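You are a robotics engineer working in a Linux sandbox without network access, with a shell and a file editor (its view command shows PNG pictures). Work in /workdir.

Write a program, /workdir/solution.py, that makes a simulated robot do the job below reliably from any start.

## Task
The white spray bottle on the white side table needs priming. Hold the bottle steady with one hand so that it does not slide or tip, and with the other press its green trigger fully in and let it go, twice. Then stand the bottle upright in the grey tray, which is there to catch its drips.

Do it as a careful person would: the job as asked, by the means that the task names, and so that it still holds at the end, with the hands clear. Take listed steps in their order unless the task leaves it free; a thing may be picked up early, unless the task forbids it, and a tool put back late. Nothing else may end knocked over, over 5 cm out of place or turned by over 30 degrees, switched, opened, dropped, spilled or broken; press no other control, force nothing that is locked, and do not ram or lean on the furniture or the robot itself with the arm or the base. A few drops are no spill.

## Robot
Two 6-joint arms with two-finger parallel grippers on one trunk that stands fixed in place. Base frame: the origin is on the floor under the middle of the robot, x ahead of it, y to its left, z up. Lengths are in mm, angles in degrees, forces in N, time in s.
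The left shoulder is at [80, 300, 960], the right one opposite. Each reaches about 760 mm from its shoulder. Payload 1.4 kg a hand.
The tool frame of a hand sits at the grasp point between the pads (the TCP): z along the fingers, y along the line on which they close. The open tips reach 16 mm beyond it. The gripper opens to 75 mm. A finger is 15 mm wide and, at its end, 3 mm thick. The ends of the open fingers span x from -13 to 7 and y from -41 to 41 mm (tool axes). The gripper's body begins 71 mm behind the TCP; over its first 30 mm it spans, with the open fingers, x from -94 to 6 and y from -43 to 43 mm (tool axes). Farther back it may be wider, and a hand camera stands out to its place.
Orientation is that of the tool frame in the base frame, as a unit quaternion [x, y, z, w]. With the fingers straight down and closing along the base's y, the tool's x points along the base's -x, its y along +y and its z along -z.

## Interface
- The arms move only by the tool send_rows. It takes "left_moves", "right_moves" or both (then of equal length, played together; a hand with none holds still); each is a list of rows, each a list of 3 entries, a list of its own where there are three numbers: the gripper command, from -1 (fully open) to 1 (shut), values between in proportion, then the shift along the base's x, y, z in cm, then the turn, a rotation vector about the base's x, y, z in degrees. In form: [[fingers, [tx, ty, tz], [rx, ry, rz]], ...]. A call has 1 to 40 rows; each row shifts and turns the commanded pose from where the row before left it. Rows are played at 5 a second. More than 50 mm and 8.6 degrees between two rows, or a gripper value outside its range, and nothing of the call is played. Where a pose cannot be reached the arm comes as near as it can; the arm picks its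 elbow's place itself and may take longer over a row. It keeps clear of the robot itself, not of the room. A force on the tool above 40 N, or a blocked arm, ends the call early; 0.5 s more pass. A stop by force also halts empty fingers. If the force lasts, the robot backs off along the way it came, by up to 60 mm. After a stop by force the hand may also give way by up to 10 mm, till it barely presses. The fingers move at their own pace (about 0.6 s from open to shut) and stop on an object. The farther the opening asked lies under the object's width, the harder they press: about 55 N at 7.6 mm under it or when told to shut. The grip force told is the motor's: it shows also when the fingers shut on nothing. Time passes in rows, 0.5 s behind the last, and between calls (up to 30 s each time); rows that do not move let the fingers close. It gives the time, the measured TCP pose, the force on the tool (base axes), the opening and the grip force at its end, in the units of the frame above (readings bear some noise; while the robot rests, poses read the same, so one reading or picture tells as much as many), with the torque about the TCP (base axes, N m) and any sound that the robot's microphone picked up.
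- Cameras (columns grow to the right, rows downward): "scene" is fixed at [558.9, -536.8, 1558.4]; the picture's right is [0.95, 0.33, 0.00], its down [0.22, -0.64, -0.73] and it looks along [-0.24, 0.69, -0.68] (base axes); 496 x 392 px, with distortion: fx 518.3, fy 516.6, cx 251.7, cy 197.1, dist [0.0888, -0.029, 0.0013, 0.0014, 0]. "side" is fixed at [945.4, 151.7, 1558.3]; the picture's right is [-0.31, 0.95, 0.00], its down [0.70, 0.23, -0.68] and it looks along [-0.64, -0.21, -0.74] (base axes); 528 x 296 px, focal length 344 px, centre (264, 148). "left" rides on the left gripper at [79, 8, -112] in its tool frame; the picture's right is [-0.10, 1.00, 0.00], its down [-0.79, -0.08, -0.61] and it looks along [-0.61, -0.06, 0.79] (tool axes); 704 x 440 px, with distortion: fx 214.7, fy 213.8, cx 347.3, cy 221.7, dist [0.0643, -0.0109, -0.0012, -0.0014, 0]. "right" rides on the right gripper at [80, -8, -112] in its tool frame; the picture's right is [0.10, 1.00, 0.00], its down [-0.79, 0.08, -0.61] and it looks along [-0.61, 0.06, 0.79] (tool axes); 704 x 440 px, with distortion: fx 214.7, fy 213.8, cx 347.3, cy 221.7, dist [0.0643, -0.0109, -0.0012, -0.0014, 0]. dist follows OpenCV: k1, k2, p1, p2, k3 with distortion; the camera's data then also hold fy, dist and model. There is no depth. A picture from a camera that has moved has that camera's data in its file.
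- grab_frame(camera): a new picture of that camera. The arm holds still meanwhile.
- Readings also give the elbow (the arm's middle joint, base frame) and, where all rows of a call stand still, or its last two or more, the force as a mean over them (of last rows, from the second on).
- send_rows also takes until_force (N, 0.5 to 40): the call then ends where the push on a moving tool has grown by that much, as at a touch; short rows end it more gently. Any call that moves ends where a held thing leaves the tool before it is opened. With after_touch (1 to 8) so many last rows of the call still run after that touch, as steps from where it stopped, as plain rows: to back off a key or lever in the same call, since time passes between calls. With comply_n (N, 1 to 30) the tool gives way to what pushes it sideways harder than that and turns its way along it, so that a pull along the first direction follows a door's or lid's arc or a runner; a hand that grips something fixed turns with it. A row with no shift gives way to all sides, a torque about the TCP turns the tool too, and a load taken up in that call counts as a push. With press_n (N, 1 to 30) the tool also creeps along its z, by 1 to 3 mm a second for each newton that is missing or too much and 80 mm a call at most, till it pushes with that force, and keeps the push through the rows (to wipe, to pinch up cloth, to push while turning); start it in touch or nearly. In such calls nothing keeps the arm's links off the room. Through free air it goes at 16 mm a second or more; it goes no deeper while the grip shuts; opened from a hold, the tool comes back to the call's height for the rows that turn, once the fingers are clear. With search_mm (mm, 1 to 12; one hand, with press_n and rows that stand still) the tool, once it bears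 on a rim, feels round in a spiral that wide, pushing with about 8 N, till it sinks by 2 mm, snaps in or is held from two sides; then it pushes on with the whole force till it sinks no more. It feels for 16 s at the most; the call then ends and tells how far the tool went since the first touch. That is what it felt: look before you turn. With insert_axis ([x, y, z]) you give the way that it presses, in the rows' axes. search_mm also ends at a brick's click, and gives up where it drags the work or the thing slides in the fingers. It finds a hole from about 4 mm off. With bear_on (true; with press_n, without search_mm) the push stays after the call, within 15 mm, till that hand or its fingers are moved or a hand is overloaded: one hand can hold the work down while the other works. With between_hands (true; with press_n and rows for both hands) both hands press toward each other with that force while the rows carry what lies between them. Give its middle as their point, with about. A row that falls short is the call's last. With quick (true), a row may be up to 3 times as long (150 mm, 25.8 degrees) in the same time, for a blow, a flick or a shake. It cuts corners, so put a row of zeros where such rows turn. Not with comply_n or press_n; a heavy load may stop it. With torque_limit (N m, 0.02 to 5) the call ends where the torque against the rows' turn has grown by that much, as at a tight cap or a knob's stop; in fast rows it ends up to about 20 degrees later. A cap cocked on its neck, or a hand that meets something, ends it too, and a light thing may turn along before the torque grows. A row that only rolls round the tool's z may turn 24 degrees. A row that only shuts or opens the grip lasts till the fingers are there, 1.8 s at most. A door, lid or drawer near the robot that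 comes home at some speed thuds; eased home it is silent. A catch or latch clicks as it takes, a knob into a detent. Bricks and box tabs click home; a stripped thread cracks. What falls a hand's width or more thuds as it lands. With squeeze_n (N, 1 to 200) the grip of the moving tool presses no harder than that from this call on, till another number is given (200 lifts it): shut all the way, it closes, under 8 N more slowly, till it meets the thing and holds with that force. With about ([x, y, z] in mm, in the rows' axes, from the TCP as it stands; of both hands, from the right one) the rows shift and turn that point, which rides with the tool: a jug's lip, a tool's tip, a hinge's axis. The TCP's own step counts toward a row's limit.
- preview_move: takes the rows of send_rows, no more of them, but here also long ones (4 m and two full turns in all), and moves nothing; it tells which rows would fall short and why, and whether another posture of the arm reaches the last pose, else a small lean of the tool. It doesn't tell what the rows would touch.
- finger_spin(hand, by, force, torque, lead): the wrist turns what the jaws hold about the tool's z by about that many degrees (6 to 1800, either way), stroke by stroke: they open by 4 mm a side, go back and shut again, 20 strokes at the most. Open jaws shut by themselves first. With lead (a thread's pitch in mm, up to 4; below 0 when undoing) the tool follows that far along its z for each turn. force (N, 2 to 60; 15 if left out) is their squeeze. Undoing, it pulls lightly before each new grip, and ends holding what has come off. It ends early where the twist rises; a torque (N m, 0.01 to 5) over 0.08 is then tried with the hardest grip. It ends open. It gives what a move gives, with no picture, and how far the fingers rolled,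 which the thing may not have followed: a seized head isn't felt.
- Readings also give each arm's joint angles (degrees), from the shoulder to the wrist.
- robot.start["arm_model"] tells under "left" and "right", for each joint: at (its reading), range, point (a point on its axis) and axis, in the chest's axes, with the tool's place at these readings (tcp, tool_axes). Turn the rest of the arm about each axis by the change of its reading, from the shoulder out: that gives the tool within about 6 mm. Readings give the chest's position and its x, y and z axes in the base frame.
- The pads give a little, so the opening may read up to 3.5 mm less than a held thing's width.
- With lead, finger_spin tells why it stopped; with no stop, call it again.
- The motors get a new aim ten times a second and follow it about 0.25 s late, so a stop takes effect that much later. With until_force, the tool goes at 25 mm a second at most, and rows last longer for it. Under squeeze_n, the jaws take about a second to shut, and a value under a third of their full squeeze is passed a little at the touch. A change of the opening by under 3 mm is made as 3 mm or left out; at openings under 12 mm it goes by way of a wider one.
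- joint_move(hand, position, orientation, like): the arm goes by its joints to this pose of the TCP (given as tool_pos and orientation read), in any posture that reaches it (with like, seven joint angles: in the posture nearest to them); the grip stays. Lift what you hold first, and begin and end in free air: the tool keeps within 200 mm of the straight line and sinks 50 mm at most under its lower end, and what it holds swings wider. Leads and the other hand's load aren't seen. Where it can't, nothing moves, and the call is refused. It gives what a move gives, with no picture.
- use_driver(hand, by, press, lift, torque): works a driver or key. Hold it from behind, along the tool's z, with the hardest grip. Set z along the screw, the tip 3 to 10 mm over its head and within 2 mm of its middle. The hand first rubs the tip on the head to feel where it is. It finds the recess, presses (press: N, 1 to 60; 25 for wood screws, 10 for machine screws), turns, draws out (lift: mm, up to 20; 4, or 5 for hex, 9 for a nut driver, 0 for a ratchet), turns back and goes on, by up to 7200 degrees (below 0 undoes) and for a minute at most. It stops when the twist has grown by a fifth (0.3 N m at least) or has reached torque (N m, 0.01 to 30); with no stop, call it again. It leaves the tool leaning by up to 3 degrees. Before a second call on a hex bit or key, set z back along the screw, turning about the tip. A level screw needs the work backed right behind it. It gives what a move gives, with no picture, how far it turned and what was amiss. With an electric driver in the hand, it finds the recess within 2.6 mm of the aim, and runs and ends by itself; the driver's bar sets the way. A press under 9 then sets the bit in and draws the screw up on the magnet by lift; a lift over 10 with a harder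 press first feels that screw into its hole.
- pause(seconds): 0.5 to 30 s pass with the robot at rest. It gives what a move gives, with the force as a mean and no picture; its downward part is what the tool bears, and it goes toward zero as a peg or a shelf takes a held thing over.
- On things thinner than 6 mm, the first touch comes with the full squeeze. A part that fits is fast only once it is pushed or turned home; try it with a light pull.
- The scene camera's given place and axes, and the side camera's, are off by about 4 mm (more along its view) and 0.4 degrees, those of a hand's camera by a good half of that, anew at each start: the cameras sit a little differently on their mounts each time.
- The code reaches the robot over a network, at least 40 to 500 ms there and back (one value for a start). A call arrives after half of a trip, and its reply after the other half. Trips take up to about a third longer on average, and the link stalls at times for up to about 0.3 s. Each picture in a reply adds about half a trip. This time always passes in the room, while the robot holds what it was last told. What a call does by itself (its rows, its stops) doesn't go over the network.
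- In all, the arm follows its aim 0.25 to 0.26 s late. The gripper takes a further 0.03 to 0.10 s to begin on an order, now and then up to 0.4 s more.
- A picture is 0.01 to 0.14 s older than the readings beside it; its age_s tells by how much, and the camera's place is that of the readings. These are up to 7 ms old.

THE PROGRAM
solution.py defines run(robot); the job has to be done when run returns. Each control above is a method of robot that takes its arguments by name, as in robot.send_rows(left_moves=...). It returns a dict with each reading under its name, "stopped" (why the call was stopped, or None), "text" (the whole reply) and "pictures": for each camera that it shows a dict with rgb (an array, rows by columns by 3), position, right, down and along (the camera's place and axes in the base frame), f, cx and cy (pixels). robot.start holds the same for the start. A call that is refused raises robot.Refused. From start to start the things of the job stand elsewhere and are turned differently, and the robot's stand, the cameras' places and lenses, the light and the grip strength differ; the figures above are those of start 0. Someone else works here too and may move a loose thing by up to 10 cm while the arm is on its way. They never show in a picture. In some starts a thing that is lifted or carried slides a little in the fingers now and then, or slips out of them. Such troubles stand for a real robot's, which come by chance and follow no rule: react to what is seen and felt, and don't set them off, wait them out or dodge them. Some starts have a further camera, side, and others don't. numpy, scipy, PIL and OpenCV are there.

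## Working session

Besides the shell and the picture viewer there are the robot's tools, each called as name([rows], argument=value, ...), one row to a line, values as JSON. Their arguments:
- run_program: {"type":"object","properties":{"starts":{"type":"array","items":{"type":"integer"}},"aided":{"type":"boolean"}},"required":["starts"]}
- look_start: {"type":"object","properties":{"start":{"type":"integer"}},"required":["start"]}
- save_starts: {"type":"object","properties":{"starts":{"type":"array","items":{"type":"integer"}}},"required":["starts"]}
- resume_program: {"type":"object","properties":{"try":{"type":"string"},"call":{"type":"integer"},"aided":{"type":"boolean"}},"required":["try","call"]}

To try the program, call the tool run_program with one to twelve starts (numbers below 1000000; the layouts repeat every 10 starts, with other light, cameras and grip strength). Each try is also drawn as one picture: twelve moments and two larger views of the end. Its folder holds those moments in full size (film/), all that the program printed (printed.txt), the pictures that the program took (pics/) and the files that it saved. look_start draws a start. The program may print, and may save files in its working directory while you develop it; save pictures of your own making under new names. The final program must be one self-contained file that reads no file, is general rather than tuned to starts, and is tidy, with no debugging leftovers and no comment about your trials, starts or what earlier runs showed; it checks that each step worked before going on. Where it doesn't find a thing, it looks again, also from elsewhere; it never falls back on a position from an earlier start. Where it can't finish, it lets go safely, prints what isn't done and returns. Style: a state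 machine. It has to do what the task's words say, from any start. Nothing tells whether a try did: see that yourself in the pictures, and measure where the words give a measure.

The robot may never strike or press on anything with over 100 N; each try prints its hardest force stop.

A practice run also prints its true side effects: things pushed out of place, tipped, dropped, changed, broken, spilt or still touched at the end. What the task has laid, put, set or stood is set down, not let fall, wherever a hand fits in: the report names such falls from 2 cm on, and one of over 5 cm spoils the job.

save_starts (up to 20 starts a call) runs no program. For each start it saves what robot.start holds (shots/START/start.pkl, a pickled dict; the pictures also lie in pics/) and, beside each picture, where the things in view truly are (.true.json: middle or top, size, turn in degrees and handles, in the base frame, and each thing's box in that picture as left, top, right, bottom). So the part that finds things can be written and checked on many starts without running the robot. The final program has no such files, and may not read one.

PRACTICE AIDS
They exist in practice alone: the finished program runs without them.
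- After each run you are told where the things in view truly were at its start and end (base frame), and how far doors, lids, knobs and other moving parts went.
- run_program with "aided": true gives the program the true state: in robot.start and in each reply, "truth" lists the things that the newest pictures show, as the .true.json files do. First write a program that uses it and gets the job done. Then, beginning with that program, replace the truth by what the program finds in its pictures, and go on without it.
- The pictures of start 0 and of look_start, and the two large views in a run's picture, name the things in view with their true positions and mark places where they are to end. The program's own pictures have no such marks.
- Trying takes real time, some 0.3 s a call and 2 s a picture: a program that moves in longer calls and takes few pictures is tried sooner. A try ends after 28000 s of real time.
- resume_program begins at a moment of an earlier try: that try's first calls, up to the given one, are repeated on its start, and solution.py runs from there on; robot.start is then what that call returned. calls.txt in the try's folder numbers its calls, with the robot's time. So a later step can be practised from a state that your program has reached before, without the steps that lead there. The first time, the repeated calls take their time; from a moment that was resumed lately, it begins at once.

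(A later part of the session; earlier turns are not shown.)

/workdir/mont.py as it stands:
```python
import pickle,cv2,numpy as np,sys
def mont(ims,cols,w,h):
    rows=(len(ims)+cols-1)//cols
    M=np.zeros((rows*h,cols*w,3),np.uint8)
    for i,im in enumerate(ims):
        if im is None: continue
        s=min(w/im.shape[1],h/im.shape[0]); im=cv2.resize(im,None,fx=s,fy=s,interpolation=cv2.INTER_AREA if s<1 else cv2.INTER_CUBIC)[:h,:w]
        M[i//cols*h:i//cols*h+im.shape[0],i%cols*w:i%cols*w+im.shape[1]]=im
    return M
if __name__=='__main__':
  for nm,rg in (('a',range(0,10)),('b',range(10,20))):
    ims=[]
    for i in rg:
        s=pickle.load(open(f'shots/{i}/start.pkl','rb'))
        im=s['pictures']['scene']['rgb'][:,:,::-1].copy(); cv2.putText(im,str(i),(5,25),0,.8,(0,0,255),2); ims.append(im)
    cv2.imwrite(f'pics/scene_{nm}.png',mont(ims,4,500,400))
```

```bash
cd /workdir; ls -R runs | head -40; cut -c1-420 runs/002_start0/printed.txt | head -90; head -5 runs/002_start0/calls.txt
```

```text
runs:
002_start0

runs/002_start0:
calls.txt
film
film.png
pics
printed.txt
solution.py
test.txt

runs/002_start0/film:
00_0s.png
01_6s.png
02_6s.png
03_11s.png
04_11s.png
05_17s.png
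06_17s.png
07_22s.png
08_22s.png
09_25s.png
10_25s.png
11_26s.png

runs/002_start0/pics:
000_left.json
000_left.png
000_right.json
000_right.png
000_scene.json
000_scene.png
000_side.json
000_side.png
024_left.json
024_left.png
031_scene.json
031_scene.png
032_side.json
/workdir/runs/002_start0 3.13.15 (main, Aug  5 2026, 12:25:43) [GCC 15.3.0] 2 ['Refused', 'start']
[{'name': 'spray bottle', 'centre': [418.0, -116.0, 955.0], 'size': [111.0, 58.0, 270.0], 'yaw': -151.0, 'tilt': 0, 'foot_top_z': [820.0, 1090.0]}, {'name': 'spray bottle trigger', 'centre': [450.0, -98.0, 1045.0], 'handles': [[456.0, -95.0, 1040.0]], 'moves': 'turns', 'axis': [-0.48, 0.87, 0.0], 'pivot': [447.0, -100.0, 1068.0], 'now': -0.0, 'shut_open': [0.0, 20.0]}, {'name': 'housing tray', 'top': [575.0, 103.0, 8
up {'stopped': None, 'time': 1.7, 'left_tool_pos': [397.9, 302.8, 983.4], 'left_orientation': [0.0, 1.0, 0.003, 0.0], 'left_wrist_force': [1.5, -0.4, -1.7], 'left_moment': [-0.01, -0.06, -0.06], 'left_grip_width': 74.9, 'left_finger_force': 0.2, 'left_joint angles': [-0.3, 24.8, 0.0, 73.6, 81.6, 90.3, -0.3], 'left_elbow': [191.0, 301.0, 1199.8], 'right_tool_pos': [396.6, -301.4, 979.9], 'right_orientation': [-0.001, 
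time: 1.7
left_tool_pos: [397.9, 302.8, 983.4]
left_orientation: [0.0, 1.0, 0.003, 0.0]
left_wrist_force: [1.5, -0.4, -1.7]
left_moment: [-0.01, -0.06, -0.06]
left_grip_width: 74.9
left_finger_force: 0.2
left_joint angles: [-0.3, 24.8, 0.0, 73.6, 81.6, 90.3, -0.3]
left_elbow: [191.0, 301.0, 1199.8]
right_tool_pos: [396.6, -301.4, 979.9]
right_orientation: [-0.001, 1.0, -0.003, -0.004]
right_wrist_force: [-2.1, -0.3, -3.0]
right_moment: [-0.03, -0.05, 0.0]
right_grip_width: 74.9
right_finger_force: 0.0
right_joint angles: [-0.1, 25.0, 0.0, 74.1, 81.4, 90.3, -0.2]
right_elbow: [191.8, -300.1, 1199.1]
left joints allow a turn about the tool's z of: [120.0, -120.0]
right joints allow a turn about the tool's z of: [120.0, -120.0]
chest position: [-0.0, -0.2, 959.9]
chest axes: [[1.0, 0.0, 0.0], [0.0, 1.0, 0.0], [0.0, 0.0, 1.0]]
2.7 [398.0, 303.3, 983.3] [396.8, -301.5, 980.0] [-0.1, -0.2, -0.8]
3.6 [398.0, 303.3, 983.4] [396.8, -301.5, 980.1] [-1.4, 0.2, -1.5]
4.6 [398.0, 303.2, 983.4] [396.8, -301.5, 980.2] [0.3, 0.8, -1.2]
5.6 [398.1, 303.7, 985.9] [397.6, -303.0, 981.4] [-2.3, -0.8, -1.8] [-1.2, -0.2, -1.0]
6.6 [397.9, 303.4, 989.0] [397.5, -303.9, 981.5] [-2.0, -0.2, -3.1] [-1.4, 1.4, -1.5]
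7.5 [397.9, 303.2, 991.7] [398.1, -306.7, 981.6] [-5.7, -0.2, -3.3] [-3.9, 0.8, -2.1]
8.5 [397.6, 303.7, 994.8] [397.6, -308.7, 981.5] [-3.7, 0.1, -4.0] [-4.6, 0.8, -3.9]
9.4 [397.6, 303.3, 996.8] [397.6, -311.1, 982.5] [-4.0, -0.6, -1.8] [0.6, 0.5, -0.7]
10.4 [398.2, 303.3, 999.9] [397.6, -312.9, 982.5] [-4.7, 0.2, -2.0] [-3.0, 0.6, -2.8]
11.4 [397.6, 302.9, 1001.4] [397.4, -315.0, 982.5] [-4.6, -0.2, -2.6] [3.5, 1.2, -0.6]
12.3 [397.6, 303.4, 1004.5] [397.2, -316.6, 982.5] [-4.3, -0.5, -1.6] [-2.0, -0.1, -2.1]
13.3 [398.7, 303.0, 1004.5] [397.2, -316.0, 982.7] [0.5, 0.2, 1.8] [-0.8, 0.3, -0.6]
14.2 [398.1, 303.1, 1001.6] [397.8, -314.7, 982.5] [1.5, -0.4, 1.2] [2.1, -1.7, 1.5]
15.2 [398.4, 303.2, 999.8] [397.6, -313.5, 982.5] [2.7, 0.3, 1.6] [3.2, -0.3, 0.9]
16.2 [398.7, 303.5, 997.6] [397.6, -311.3, 982.5] [1.7, 0.6, 2.8] [0.1, -0.9, 0.3]
17.1 [398.9, 303.6, 995.5] [397.7, -309.0, 982.9] [1.2, 0.1, 1.3] [1.4, -1.2, -0.1]
18.2 [398.8, 303.2, 992.3] [397.6, -307.4, 982.6] [6.0, 1.0, 2.3] [-2.6, -0.3, -2.3]
19.1 [399.3, 303.3, 990.4] [397.8, -305.3, 982.7] [2.4, -0.6, 1.9] [-0.3, -0.8, -1.5]
20.1 [399.1, 303.0, 987.7] [397.9, -302.8, 982.7] [1.8, 0.3, 1.2] [-1.8, 0.1, -1.3]
grab {'stopped': None, 'taken': ''} ['left'] 6
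taken
pause {'stopped': None, 'time': 21.8, 'left_tool_pos': [399.1, 303.0, 987.7], 'left_orientation': [0.0, 1.0, 0.003, 0.004], 'left_wrist_force': [1.7, -0.1, 1.9], 'left_mean force': [1.86, 0.17, 1.52], 'left_moment': [-0.01, 0.0, -0.02], 'left_grip_width': 74.9, 'left_finger_force': 0.1, 'left_joint angles': [-0.3, 24.8, 0.0, 72.5, 82.3, 90.3, -0.3], 'left_elbow': [191.0, 301.0, 1200.1], 'right_tool_pos': [398.0, -302
time: 21.8
left_tool_pos: [399.1, 303.0, 987.7]
left_orientation: [0.0, 1.0, 0.003, 0.004]
left_wrist_force: [1.7, -0.1, 1.9]
left_mean force: [1.86, 0.17, 1.52]
left_moment: [-0.01, 0.0, -0.02]
left_grip_width: 74.9
left_finger_force: 0.1
left_joint angles: [-0.3, 24.8, 0.0, 72.5, 82.3, 90.3, -0.3]
left_elbow: [191.0, 301.0, 1200.1]
right_tool_pos: [398.0, -302.8, 982.7]
right_orientation: [-0.002, 1.0, -0.003, -0.001]
right_wrist_force: [0.0, 0.1, -0.7]
right_mean force: [-0.51, -0.6, -0.97]
right_moment: [0.01, 0.0, 0.02]
right_grip_width: 74.9
right_finger_force: 0.1
right_joint angles: [-0.3, 24.9, 0.0, 73.5, 81.7, 90.3, -0.5]
right_elbow: [190.9, -301.0, 1199.1]
chest position: [-0.0, -0.2, 959.9]
chest axes: [[1.0, 0.0, 0.0], [0.0, 1.0, 0.0], [0.0, 0.0, 1.0]]
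prev {'stopped': None, 'every row is in reach': ''} [] 6
every row is in reach
prev {'stopped': None, 'left hand would fall short': 'row 1 (row 1: the arm is stretched; short by 211.0 mm and 37.0 degrees; no clear posture reaches the last pose from here)'} [] 6
left hand would fall short: row 1 (row 1: the arm is stretched; short by 211.0 mm and 37.0 degrees; no clear posture reaches the last pose from here)
jm {'stopped': None, 'time': 23.9, 'left_tool_pos': [501.9, 302.3, 1098.7], 'left_orientation': [-0.003, 0.711, 0.005, 0.704], 'left_wrist_force': [3.0, 0.3, -0.3], 'left_moment': [0.02, -0.01, 0.07], 'left_grip_width': 74.9, 'left_finger_force': 0.1, 'left_joint angles': [-0.1, -13.1, 0.0, 133.4, -29.7, 90.5, -0.2], 'left_elbow': [20.0, 299.9, 1216.9], 'right_tool_pos': [398.0, -302.8, 982.8], 'right_orientation': [
time: 23.9
left_tool_pos: [501.9, 302.3, 1098.7]
left_orientation: [-0.003, 0.711, 0.005, 0.704]
left_wrist_force: [3.0, 0.3, -0.3]
left_moment: [0.02, -0.01, 0.07]
left_grip_width: 74.9
left_finger_force: 0.1
left_joint angles: [-0.1, -13.1, 0.0, 133.4, -29.7, 90.5, -0.2]
left_elbow: [20.0, 299.9, 1216.9]
right_tool_pos: [398.0, -302.8, 982.8]
right_orientation: [-0.002, 1.0, -0.003, -0.001]
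right_wrist_force: [-0.1, -1.0, 0.0]
right_moment: [0.02, -0.03, 0.02]
right_grip_width: 74.9
right_finger_force: 0.1
right_joint angles: [-0.3, 24.9, 0.0, 73.5, 81.7, 90.3, -0.5]
right_elbow: [190.9, -301.0, 1199.1]
chest position: [-0.0, -0.2, 959.9]
1 1.7 s send_rows
2 2.7 s send_rows
3 3.6 s send_rows
4 4.6 s send_rows
5 5.6 s send_rows
```

```bash
cd /workdir; mkdir -p dev; cat > dev/kin.py <<'E'
import numpy as np
from scipy.spatial.transform import Rotation as Rot
np.set_printoptions(precision=2,suppress=True,linewidth=170)
UP=np.array([0.,0,1])
def rot(v): return Rot.from_rotvec(np.radians(v)).as_matrix()
def rotvec(R): return np.degrees(Rot.from_matrix(R).as_rotvec())
def rz(a):
    c,s=np.cos(np.radians(a)),np.sin(np.radians(a)); return np.array([[c,-s,0],[s,c,0],[0,0,1.]])
def ry(a):
    c,s=np.cos(np.radians(a)),np.sin(np.radians(a)); return np.array([[c,0,s],[0,1.,0],[-s,0,c]])
def rx(a):
    c,s=np.cos(np.radians(a)),np.sin(np.radians(a)); return np.array([[1.,0,0],[0,c,-s],[0,s,c]])
def pose(R,p):
    T=np.eye(4);T[:3,:3]=R;T[:3,3]=p;return T
def inv(T): return pose(T[:3,:3].T,-T[:3,:3].T@T[:3,3])
def aim(az,pitch,roll=0): return rz(az)@ry(90+pitch)@rz(roll)
def wrap(a,p=360.): return (a+p/2)%p-p/2
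LO=np.array([-148,-88,2,-88,-88,-118.]);HI=np.array([148,118,175,88,88,118.])
BASE={'left':np.array([60,300,960.]),'right':np.array([60,-300,960.])}
FORE=np.hypot(245,60);FA=np.degrees(np.arctan2(60,245))
def fk(hand,q):
    R=rz(q[0]);s=BASE[hand]+R@[20,0,0]
    R=R@ry(q[1]);e=s+R@[0,0,264]
    R=R@ry(q[2]);w4=e+R@[-60,0,245]
    R=R@ry(q[3]);w=w4+R@[0,0,74]
    R=R@rx(q[4])@rz(q[5])
    return pose(R,w+R@[44,0,166.3]),np.array([s,e,w4,w])
def ik(hand,T):
    R=T[:3,:3];w=T[:3,3]-R@[44,0,166.3]-BASE[hand]
    q0=np.degrees(np.arctan2(w[1],w[0]))
    M=rz(-q0)@R
    q4=np.degrees(np.arcsin(np.clip(-M[1,2],-1,1)));q5=np.degrees(np.arctan2(M[1,0],M[1,1]))
    tilt=np.arctan2(M[0,2],M[2,2])
    if tilt<-1: tilt+=2*np.pi
    r=np.hypot(w[0],w[1])-20-74*np.sin(tilt);z=w[2]-74*np.cos(tilt)
    d=np.hypot(r,z)
    c=(d*d-264**2-FORE**2)/(2*264*FORE)
    if abs(c)>=1: return None
    b=np.arccos(c)
    q1=np.degrees(np.arctan2(r,z)-np.arctan2(FORE*np.sin(b),264+FORE*np.cos(b)))
    q2=np.degrees(b)+FA
    return np.array([q0,q1,q2,np.degrees(tilt)-q1-q2,q4,q5])
def margin(q):
    if q is None: return -99
    lo=LO.copy(); lo[2]=FA+8
    return min((q-lo).min(),(HI-q).min())
def tool(r,h): return pose(Rot.from_quat(r[h+'_orientation']).as_matrix(),r[h+'_tool_pos'])
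E
cat > dev/mv.py <<'E'
class Rig:
    def __init__(s,robot):
        s.robot=robot;s.r=robot.start;s.g={'left':-1,'right':-1}
    def T(s,h): return tool(s.r,h)
    def rows(s,h,Ts):
        out=[]
        for A,B in zip(Ts,Ts[1:]):
            out.append([s.g[h],((B[:3,3]-A[:3,3])/10).tolist(),rotvec(B[:3,:3]@A[:3,:3].T).tolist()])
        return out
    def send(s,h,rows,**k):
        for i in range(0,len(rows),40):
            s.r=s.robot.send_rows(**{h+'_moves':rows[i:i+40]},**k)
            if s.r['stopped']: print('STOP',h,s.r['stopped']); return False
        return True
    def line(s,h,B,mm=30,deg=6,**k):
        A=s.T(h);v=rotvec(B[:3,:3]@A[:3,:3].T);d=B[:3,3]-A[:3,3]
        n=int(max(np.linalg.norm(d)/mm,np.linalg.norm(v)/deg))+1
        return s.send(h,[[s.g[h],(d/n/10).tolist(),(v/n).tolist()]]*n,**k)
    def joints(s,h,B):
        a=ik(h,s.T(h));b=ik(h,B);n=2
        while True:
            Ts=[fk(h,a+(b-a)*t)[0] for t in np.linspace(0,1,n)]
            rows=s.rows(h,Ts)
            if max(np.linalg.norm(r[1]) for r in rows)<4 and max(np.linalg.norm(r[2]) for r in rows)<7.5: break
            n+=1
        return s.send(h,rows)
    def grip(s,h,w,**k):
        s.g[h]=float(np.clip(1-2*w/75,-1,1));s.send(h,[[s.g[h],[0,0,0],[0,0,0]]],**k)
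E
cat > dev/t1.py <<'E'
import sys; sys.path.insert(0,'dev')
from kin import *
import pickle
s=pickle.load(open('shots/0/start.pkl','rb'))
for h in('left','right'):
    print(ik(h,tool(s,h)),s[h+'_joint angles'], fk(h,ik(h,tool(s,h)))[0][:3,3])
c=np.array([536,-109,1000.])
for h in('left','right'):
  for pitch in (0,20,35):
    print(h,pitch,[(az,int(margin(ik(h,pose(aim(az,pitch),c-aim(az,pitch)[:,2]*90))))) for az in range(-140,141,20)])
E
python3 dev/t1.py
cat > dev/e2.py <<'E'
import pickle
def run(robot):
    g=Rig(robot);log=[]
    b=[t for t in robot.start['truth'] if t['name']=='spray bottle'][0]
    c=np.array(b['centre'])+rz(b['yaw'])@[5,0,0]
    def snap(cam,tag):
        r=robot.grab_frame(camera=cam);log.append(dict(tag=tag,cam=cam,pic=r['pictures'][cam],truth=r.get('truth'),r={k:v for k,v in g.r.items() if k not in('pictures','text')}))
    for h in('left','right'):
        T=g.T(h);T[2,3]+=120;g.line(h,T)
        g.joints(h,pose(aim(0,20),[430,300 if h=='left' else -360,1050]))
    for h,azs in(('left',(-20,-50,-80,-100)),('right',(80,50,11,-20))):
        for az in azs:
            for pitch,z,d in((25,1000,170),(25,1030,85),(10,950,110)):
                R=aim(az,pitch);T=pose(R,np.array([c[0],c[1],z])-R[:,2]*d)
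                if margin(ik(h,T))<3: print('skip',h,az,pitch);continue
                g.line(h,T);snap(h,f'{az}_{pitch}_{z}_{d}')
            R=aim(az,25);g.line(h,pose(R,np.array([c[0],c[1],1000])-R[:,2]*170))
        g.joints(h,pose(aim(0,20),[430,300 if h=='left' else -360,1050]))
    # look at the left hand with the right camera
    for R in(aim(0,0),aim(0,0,80),aim(-80,0),aim(-80,0,90)):
        g.joints('left',pose(R,[470,120,1200] if R[0,2]>.9 else [400,60,1200]))
        g.joints('right',pose(aim(80,35),[380,-110,1210]))
        snap('right','hand');snap('scene','hand')
    for w in(60,45,30,15,0):
        g.grip('right',w);snap('right',f'w{w}');g.grip('left',w);snap('left',f'w{w}')
    pickle.dump(log,open('log.pkl','wb'))
E
cat dev/kin.py dev/mv.py dev/e2.py > solution.py
```

```text
[ 0.27 26.45 93.11 59.87 -0.34  0.27] [-0.3, 26.5, 0.0, 93.0, 60.0, 90.3, -0.2] [398.7 302.8 887. ]
[-0.12 26.66 93.31 59.69  0.34 -0.24] [-0.2, 26.7, 0.0, 93.3, 59.7, 90.3, -0.2] [ 398.1 -301.9  885. ]
left 0 [(-140, -99), (-120, -99), (-100, 4), (-80, 27), (-60, 35), (-40, 33), (-20, 35), (0, 26), (20, 3), (40, -99), (60, -99), (80, -99), (100, -99), (120, -99), (140, -99)]
left 20 [(-140, -99), (-120, -99), (-100, -99), (-80, 36), (-60, 60), (-40, 72), (-20, 58), (0, 34), (20, -99), (40, -99), (60, -99), (80, -99), (100, -99), (120, -99), (140, -99)]
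left 35 [(-140, -99), (-120, -99), (-100, -99), (-80, 4), (-60, 43), (-40, 51), (-20, 42), (0, -99), (20, -99), (40, -99), (60, -99), (80, -99), (100, -99), (120, -99), (140, -99)]
right 0 [(-140, -99), (-120, -99), (-100, -99), (-80, -99), (-60, -99), (-40, -81), (-20, 18), (0, 28), (20, 22), (40, 27), (60, 22), (80, 0), (100, -99), (120, -99), (140, -99)]
right 20 [(-140, -99), (-120, -99), (-100, -99), (-80, -99), (-60, -99), (-40, 6), (-20, 29), (0, 53), (20, 46), (40, 50), (60, 32), (80, 18), (100, -99), (120, -99), (140, -99)]
right 35 [(-140, -99), (-120, -99), (-100, -99), (-80, -99), (-60, -99), (-40, -11), (-20, 39), (0, 60), (20, 66), (40, 62), (60, 45), (80, 5), (100, -99), (120, -99), (140, -99)]
```

```bash
cd /workdir; cat > dev/t1.py <<'E'
import sys; sys.path.insert(0,'dev')
from kin import *
for R in(aim(0,0),aim(0,0,80),aim(-80,0),aim(-80,0,90)):
    print(ik('left',pose(R,[470,120,1200] if R[0,2]>.9 else [400,60,1200])))
print(ik('right',pose(aim(80,35),[380,-110,1210])),ik('right',pose(aim(70,30),[360,-80,1170])))
E
python3 dev/t1.py
```

```text
[-36.45  -9.19 107.63  -8.44 -36.45   0.  ]
[-42.5   -3.3  110.68 -17.38 -42.5   80.  ]
[-13.77  -5.44 104.38  -8.94  66.23  -0.  ]
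[-17.39 -14.28 121.64 -17.36  62.61  90.  ]
[ 15.02  22.25  28.9   97.72 -47.93 -50.86] [ 22.19  -4.56  80.86  54.39 -39.92 -28.88]
```

```bash
cd /workdir; sed -i 's/aim(80,35),\[380,-110,1210\]/aim(70,30),[360,-80,1170]/' dev/e2.py; cat dev/kin.py dev/mv.py dev/e2.py > solution.py
```

```text
(no output)
```

run_program(starts=[2], aided=true)

```text
start 2: the program ran to its end; ended at 106 s after 92 calls; force stops 0; side effects: none; picture: runs/003_start2/film.png
truly, at the start (base frame, mm): spray bottle middle [541.0, -108.0, 955.0], turned -169.0 degrees; spray bottle trigger middle [577.0, -100.0, 1045.0], turned to -0.0 degrees (shut 0.0, open 20.0); housing tray top [692.0, 35.0, 823.0], turned 34.0 degrees; rubber stamp middle [718.0, 204.0, 859.0], turned -90.0 degrees; housing tray middle [692.0, 35.0, 834.0], turned 34.0 degrees; workpiece pallet middle [632.0, 640.0, 823.0], turned -90.0 degrees
truly, at the end (base frame, mm): spray bottle middle [541.0, -108.0, 955.0], turned -169.0 degrees; spray bottle trigger middle [577.0, -100.0, 1045.0], turned to -0.0 degrees (shut 0.0, open 20.0); housing tray top [692.0, 35.0, 823.0], turned 34.0 degrees
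truly, parts that move: spray bottle trigger turns from 0 (shut) to 20 (open) degrees: -0 at the start, -0 to -0 on the way, -0 at the end
skip left -100 25
skip left -100 25
skip right 80 25
```

```bash
cd /workdir; cat > dev/v1.py <<'E'
import sys; sys.path.insert(0,'.')
from mont import *
log=pickle.load(open('runs/003_start2/log.pkl','rb'))
ims=[]
for i,l in enumerate(log):
    im=l['pic']['rgb'][:,:,::-1].copy();cv2.putText(im,f"{i} {l['cam']} {l['tag']}",(5,425),0,.9,(0,0,255),2);ims.append(im)
cv2.imwrite('pics/a.png',mont(ims[:21],4,480,300))
cv2.imwrite('pics/b.png',mont(ims[21:29],3,640,400))
print(len(ims))
E
python3 dev/v1.py
```

```text
39
```

View /workdir/pics/a.png

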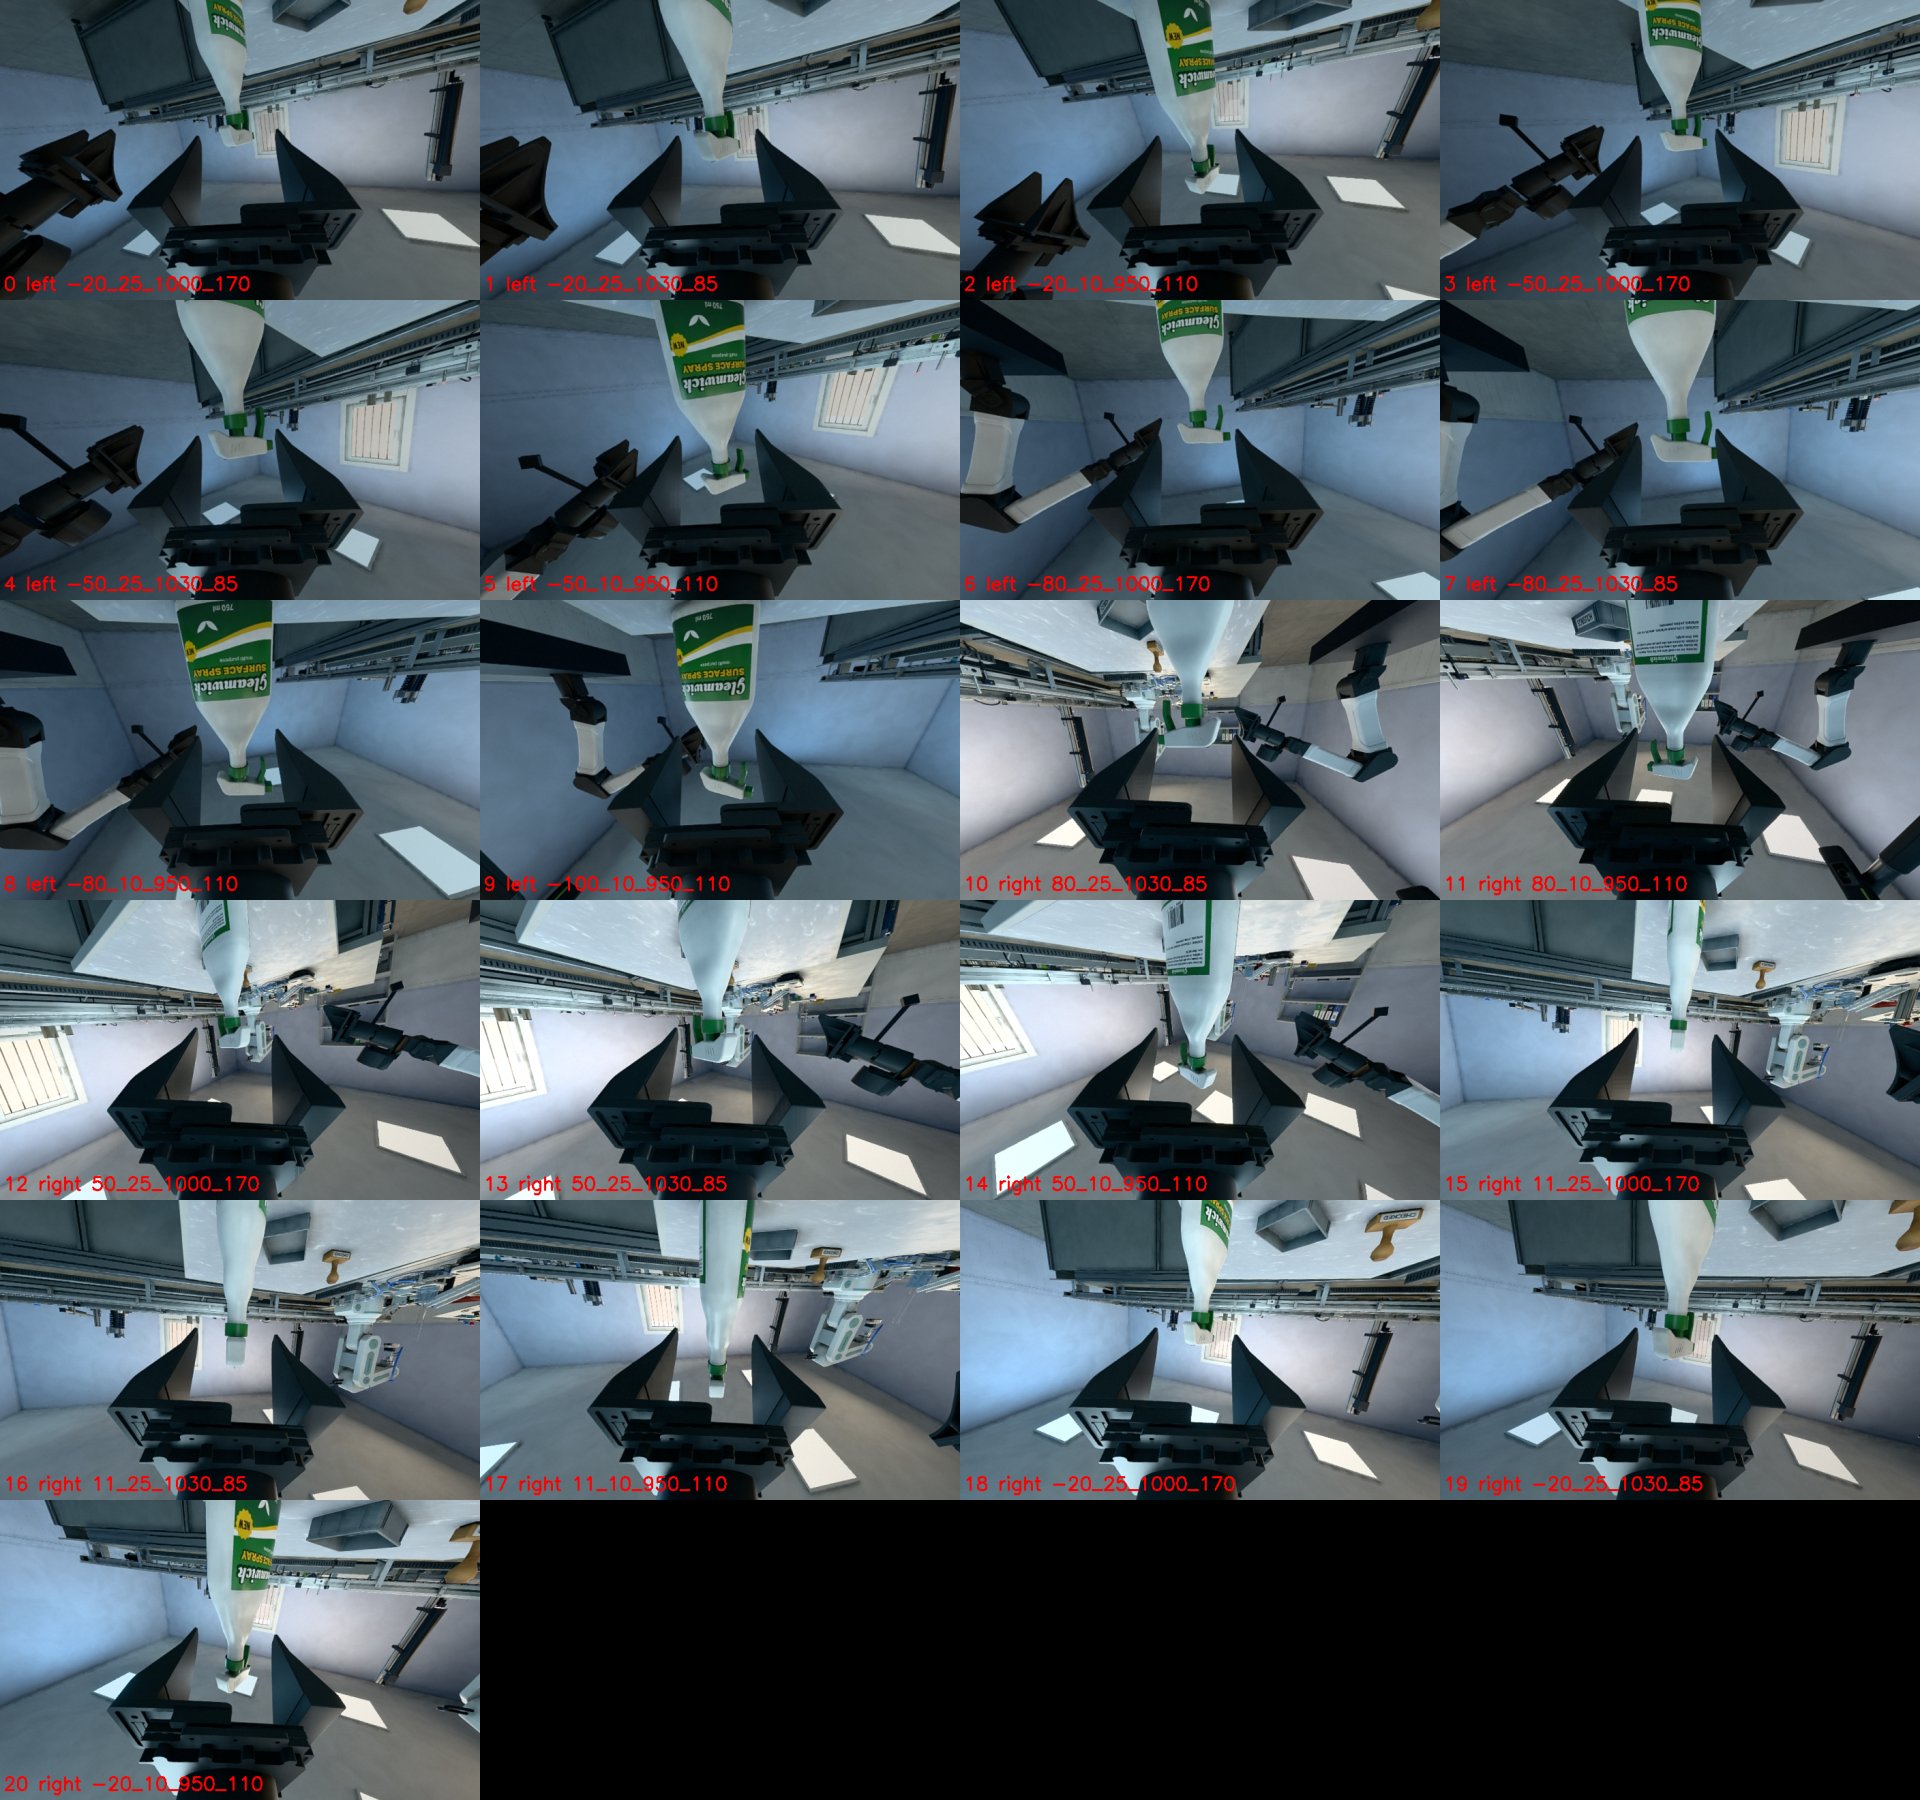

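View /workdir/pics/b.png

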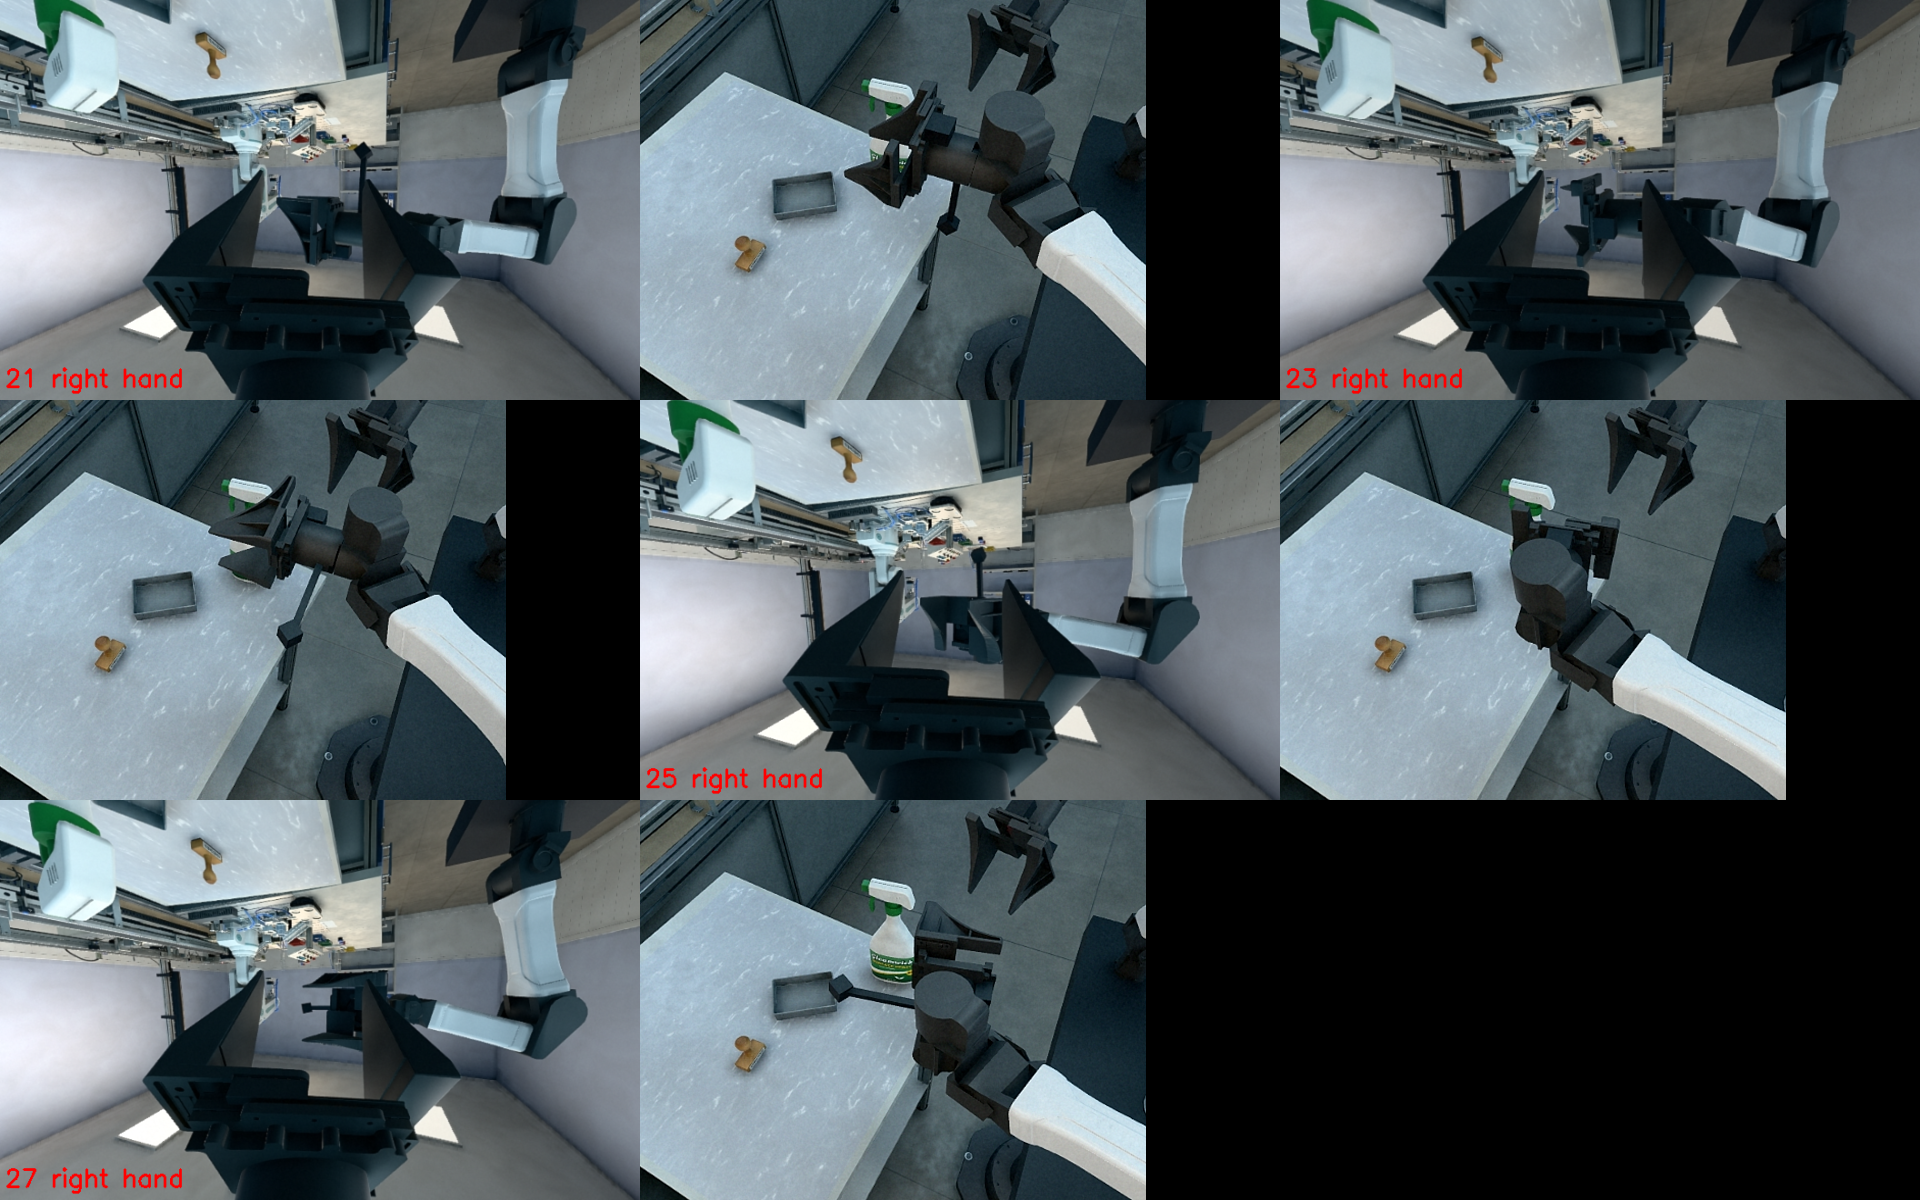

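```bash
cd /workdir; cat > dev/cam.py <<'E'
import cv2
class Cam:
    def __init__(s,p):
        s.rgb=p['rgb'];s.T=pose(np.array([p['right'],p['down'],p['along']],float).T,p['position'])
        U,_,V=np.linalg.svd(s.T[:3,:3]);s.T[:3,:3]=U@V
        s.f=np.array([p['f'],p.get('fy',p['f'])]);s.c=np.array([p['cx'],p['cy']]);s.d=np.array(p.get('dist',np.zeros(5)),float)
    def px(s,Pc):
        z=np.maximum(Pc[...,2],1);x=Pc[...,0]/z;y=Pc[...,1]/z;r2=np.minimum(x*x+y*y,4.5);k1,k2,p1,p2,k3=s.d
        g=1+r2*(k1+r2*(k2+r2*k3))
        return np.stack([x*g+2*p1*x*y+p2*(r2+2*x*x),y*g+p1*(r2+2*y*y)+2*p2*x*y],-1)*s.f+s.c
    def project(s,P): return s.px((P-s.T[:3,3])@s.T[:3,:3])
def thing(tr,n,key='centre'): return [t for t in tr if t['name']==n and key in t][0]
def true_bottle(tr):
    b=thing(tr,'spray bottle');R=rz(b['yaw']+180)
    return pose(R,np.array(b['centre'])+R@[-5,0,-135])
E
cat > dev/v2.py <<'E'
import sys,json; sys.path.insert(0,'.')
from mont import *
exec(open('dev/kin.py').read());exec(open('dev/cam.py').read())
log=pickle.load(open('runs/003_start2/log.pkl','rb'))
def ortho(c,B,s=3.4):
    xs=np.arange(-70,80,1/s);zs=np.arange(285,-10,-1/s);X,Z=np.meshgrid(xs,zs)
    P=np.stack([X,0*X,Z],-1)@B[:3,:3].T+B[:3,3];uv=c.project(P).astype(np.float32)
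    im=cv2.remap(c.rgb[:,:,::-1],uv[...,0],uv[...,1],cv2.INTER_CUBIC)
    for x in range(-60,80,20):
        u=int((x+70)*s);im[::6,u]=(0,0,255);cv2.putText(im,str(x),(u-10,12),0,.4,(0,255,255),1)
    for z in range(0,281,20):
        v=int((285-z)*s);im[v,::6]=(0,0,255);cv2.putText(im,str(z),(0,v),0,.4,(0,255,255),1)
    return im
ims=[ortho(Cam(log[i]['pic']),true_bottle(log[0]['truth'])) for i in (7,8,10)]
s=pickle.load(open('shots/14/start.pkl','rb'));tr=json.load(open('shots/14/pics/000_scene.true.json'))['things']
ims.append(ortho(Cam(s['pictures']['scene']),true_bottle(tr)))
cv2.imwrite('pics/a.png',np.hstack(ims))
E
python3 dev/v2.py
```

```text
(no output)
```

View /workdir/pics/a.png

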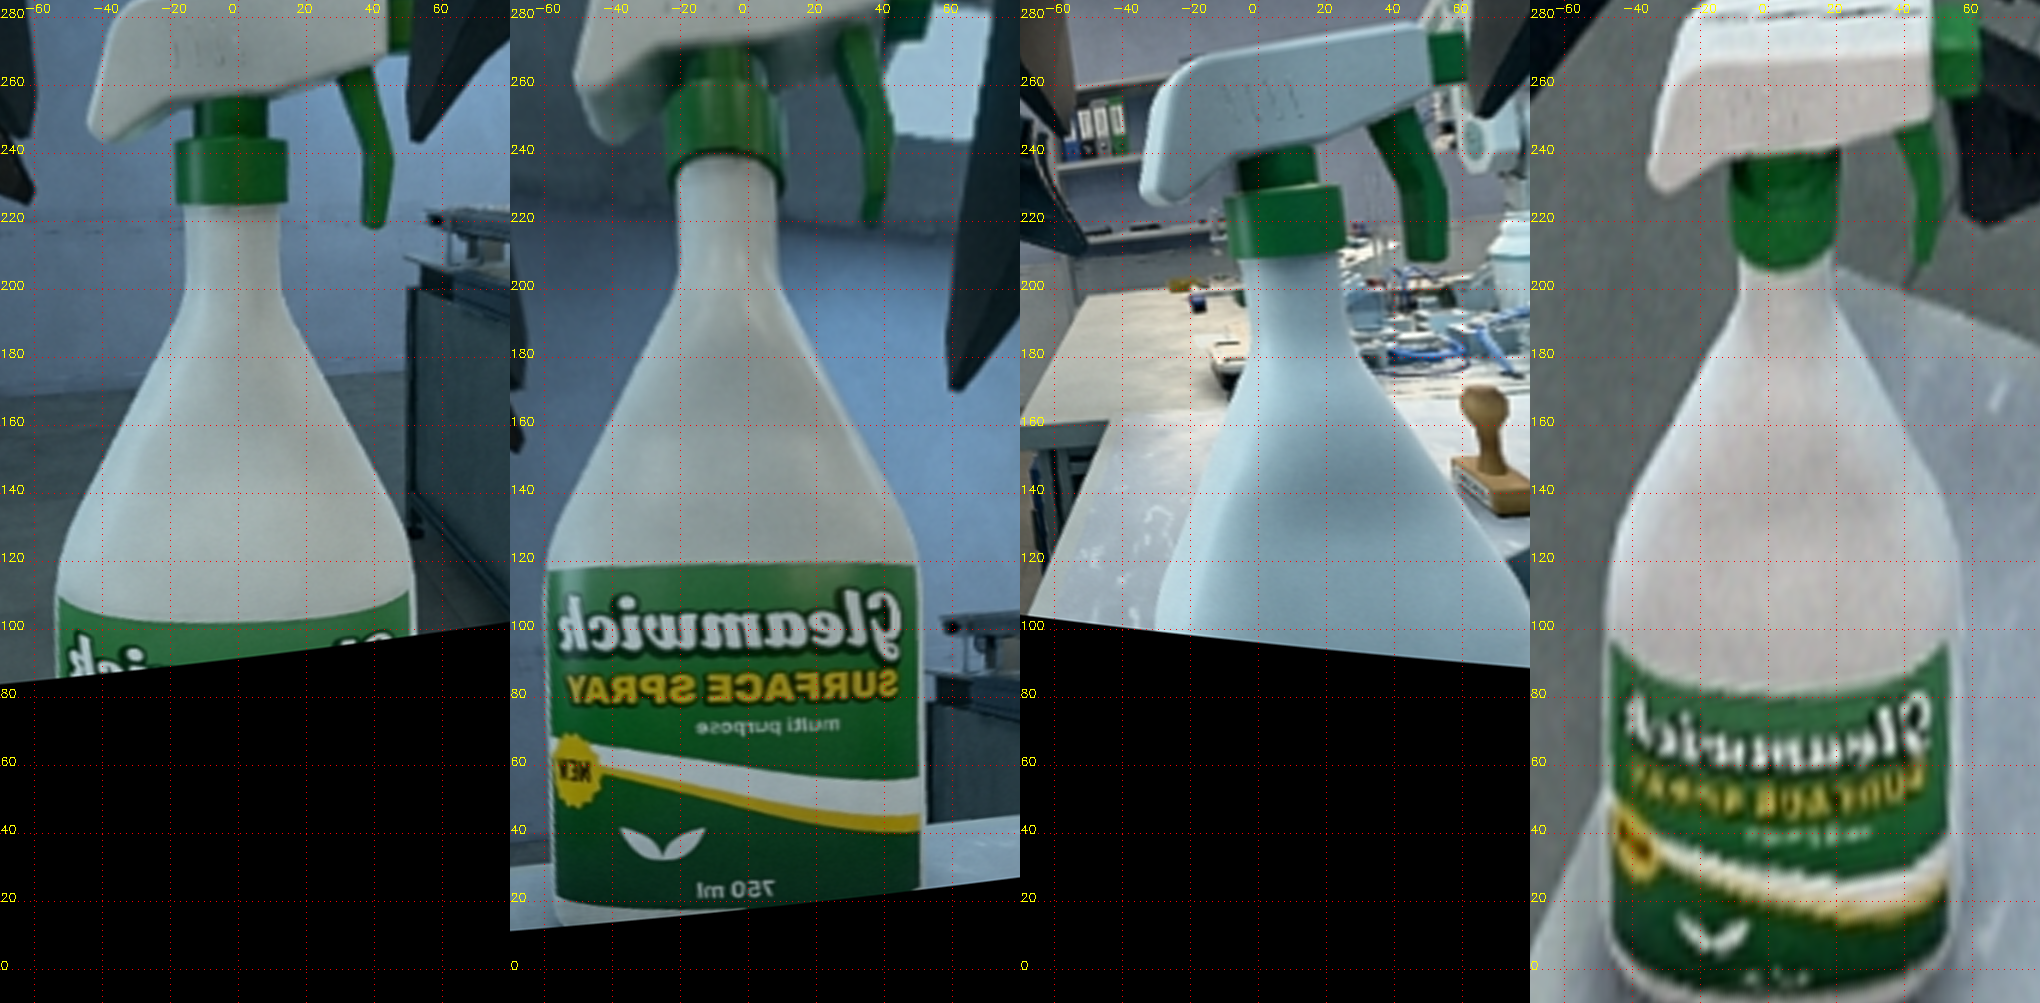

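```bash
cd /workdir; cat > dev/v3.py <<'E'
import sys,json; sys.path.insert(0,'.')
from mont import *
exec(open('dev/kin.py').read());exec(open('dev/cam.py').read())
log=pickle.load(open('runs/003_start2/log.pkl','rb'))
def ortho(c,B,fn,xr,zr,s=3.6,gam=.5):
    xs=np.arange(*xr,1/s);zs=np.arange(zr[1],zr[0],-1/s);X,Z=np.meshgrid(xs,zs)
    P=fn(X,Z)@B[:3,:3].T+B[:3,3];uv=c.project(P).astype(np.float32)
    im=cv2.remap(c.rgb[:,:,::-1],uv[...,0],uv[...,1],cv2.INTER_CUBIC)
    im=(255*(im/255.)**gam).astype(np.uint8)
    for x in range(-300,300,20):
        u=int((x-xr[0])*s)
        if 0<=u<im.shape[1]: im[::6,u]=(0,0,255);cv2.putText(im,str(x),(u-10,12),0,.4,(0,255,255),1)
    for z in range(-300,300,20):
        v=int((zr[1]-z)*s)
        if 0<=v<im.shape[0]: im[v,::6]=(0,0,255);cv2.putText(im,str(z),(0,v),0,.4,(0,255,255),1)
    return im
l=log[10];c=Cam(l['pic']);B=tool(l['r'],'right')
print(inv(B)@c.T)
a=ortho(c,B,lambda X,Z:np.stack([X,0*X+37.5,Z],-1),(-110,30),(-100,30))
b=ortho(c,B,lambda X,Z:np.stack([0*X+5,X,Z],-1),(-100,100),(-100,30))
l=log[21];c=Cam(l['pic']);B=tool(l['r'],'left')
d=ortho(c,B,lambda X,Z:np.stack([X,0*X-20,Z],-1),(-150,130),(-260,40),s=1.6)
l=log[22];c=Cam(l['pic']);B=tool(l['r'],'left')
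e=ortho(c,B,lambda X,Z:np.stack([0*X-44,X,Z],-1),(-130,130),(-260,40),s=1.6)
l=log[24];c=Cam(l['pic']);B=tool(l['r'],'left')
f=ortho(c,B,lambda X,Z:np.stack([X,0*X,Z],-1),(-150,130),(-260,40),s=1.6)
top=np.hstack([a,b]);bot=np.hstack([d,e,f]);W=max(top.shape[1],bot.shape[1])
pad=lambda i:np.pad(i,((0,0),(0,W-i.shape[1]),(0,0)))
cv2.imwrite('pics/a.png',np.vstack([pad(top),pad(bot)]))
E
python3 dev/v3.py
```

```text
[[   0.1    -0.79   -0.61   77.19]
 [   0.99    0.08    0.06   -9.01]
 [  -0.     -0.61    0.79 -112.08]
 [   0.      0.      0.      1.  ]]
```

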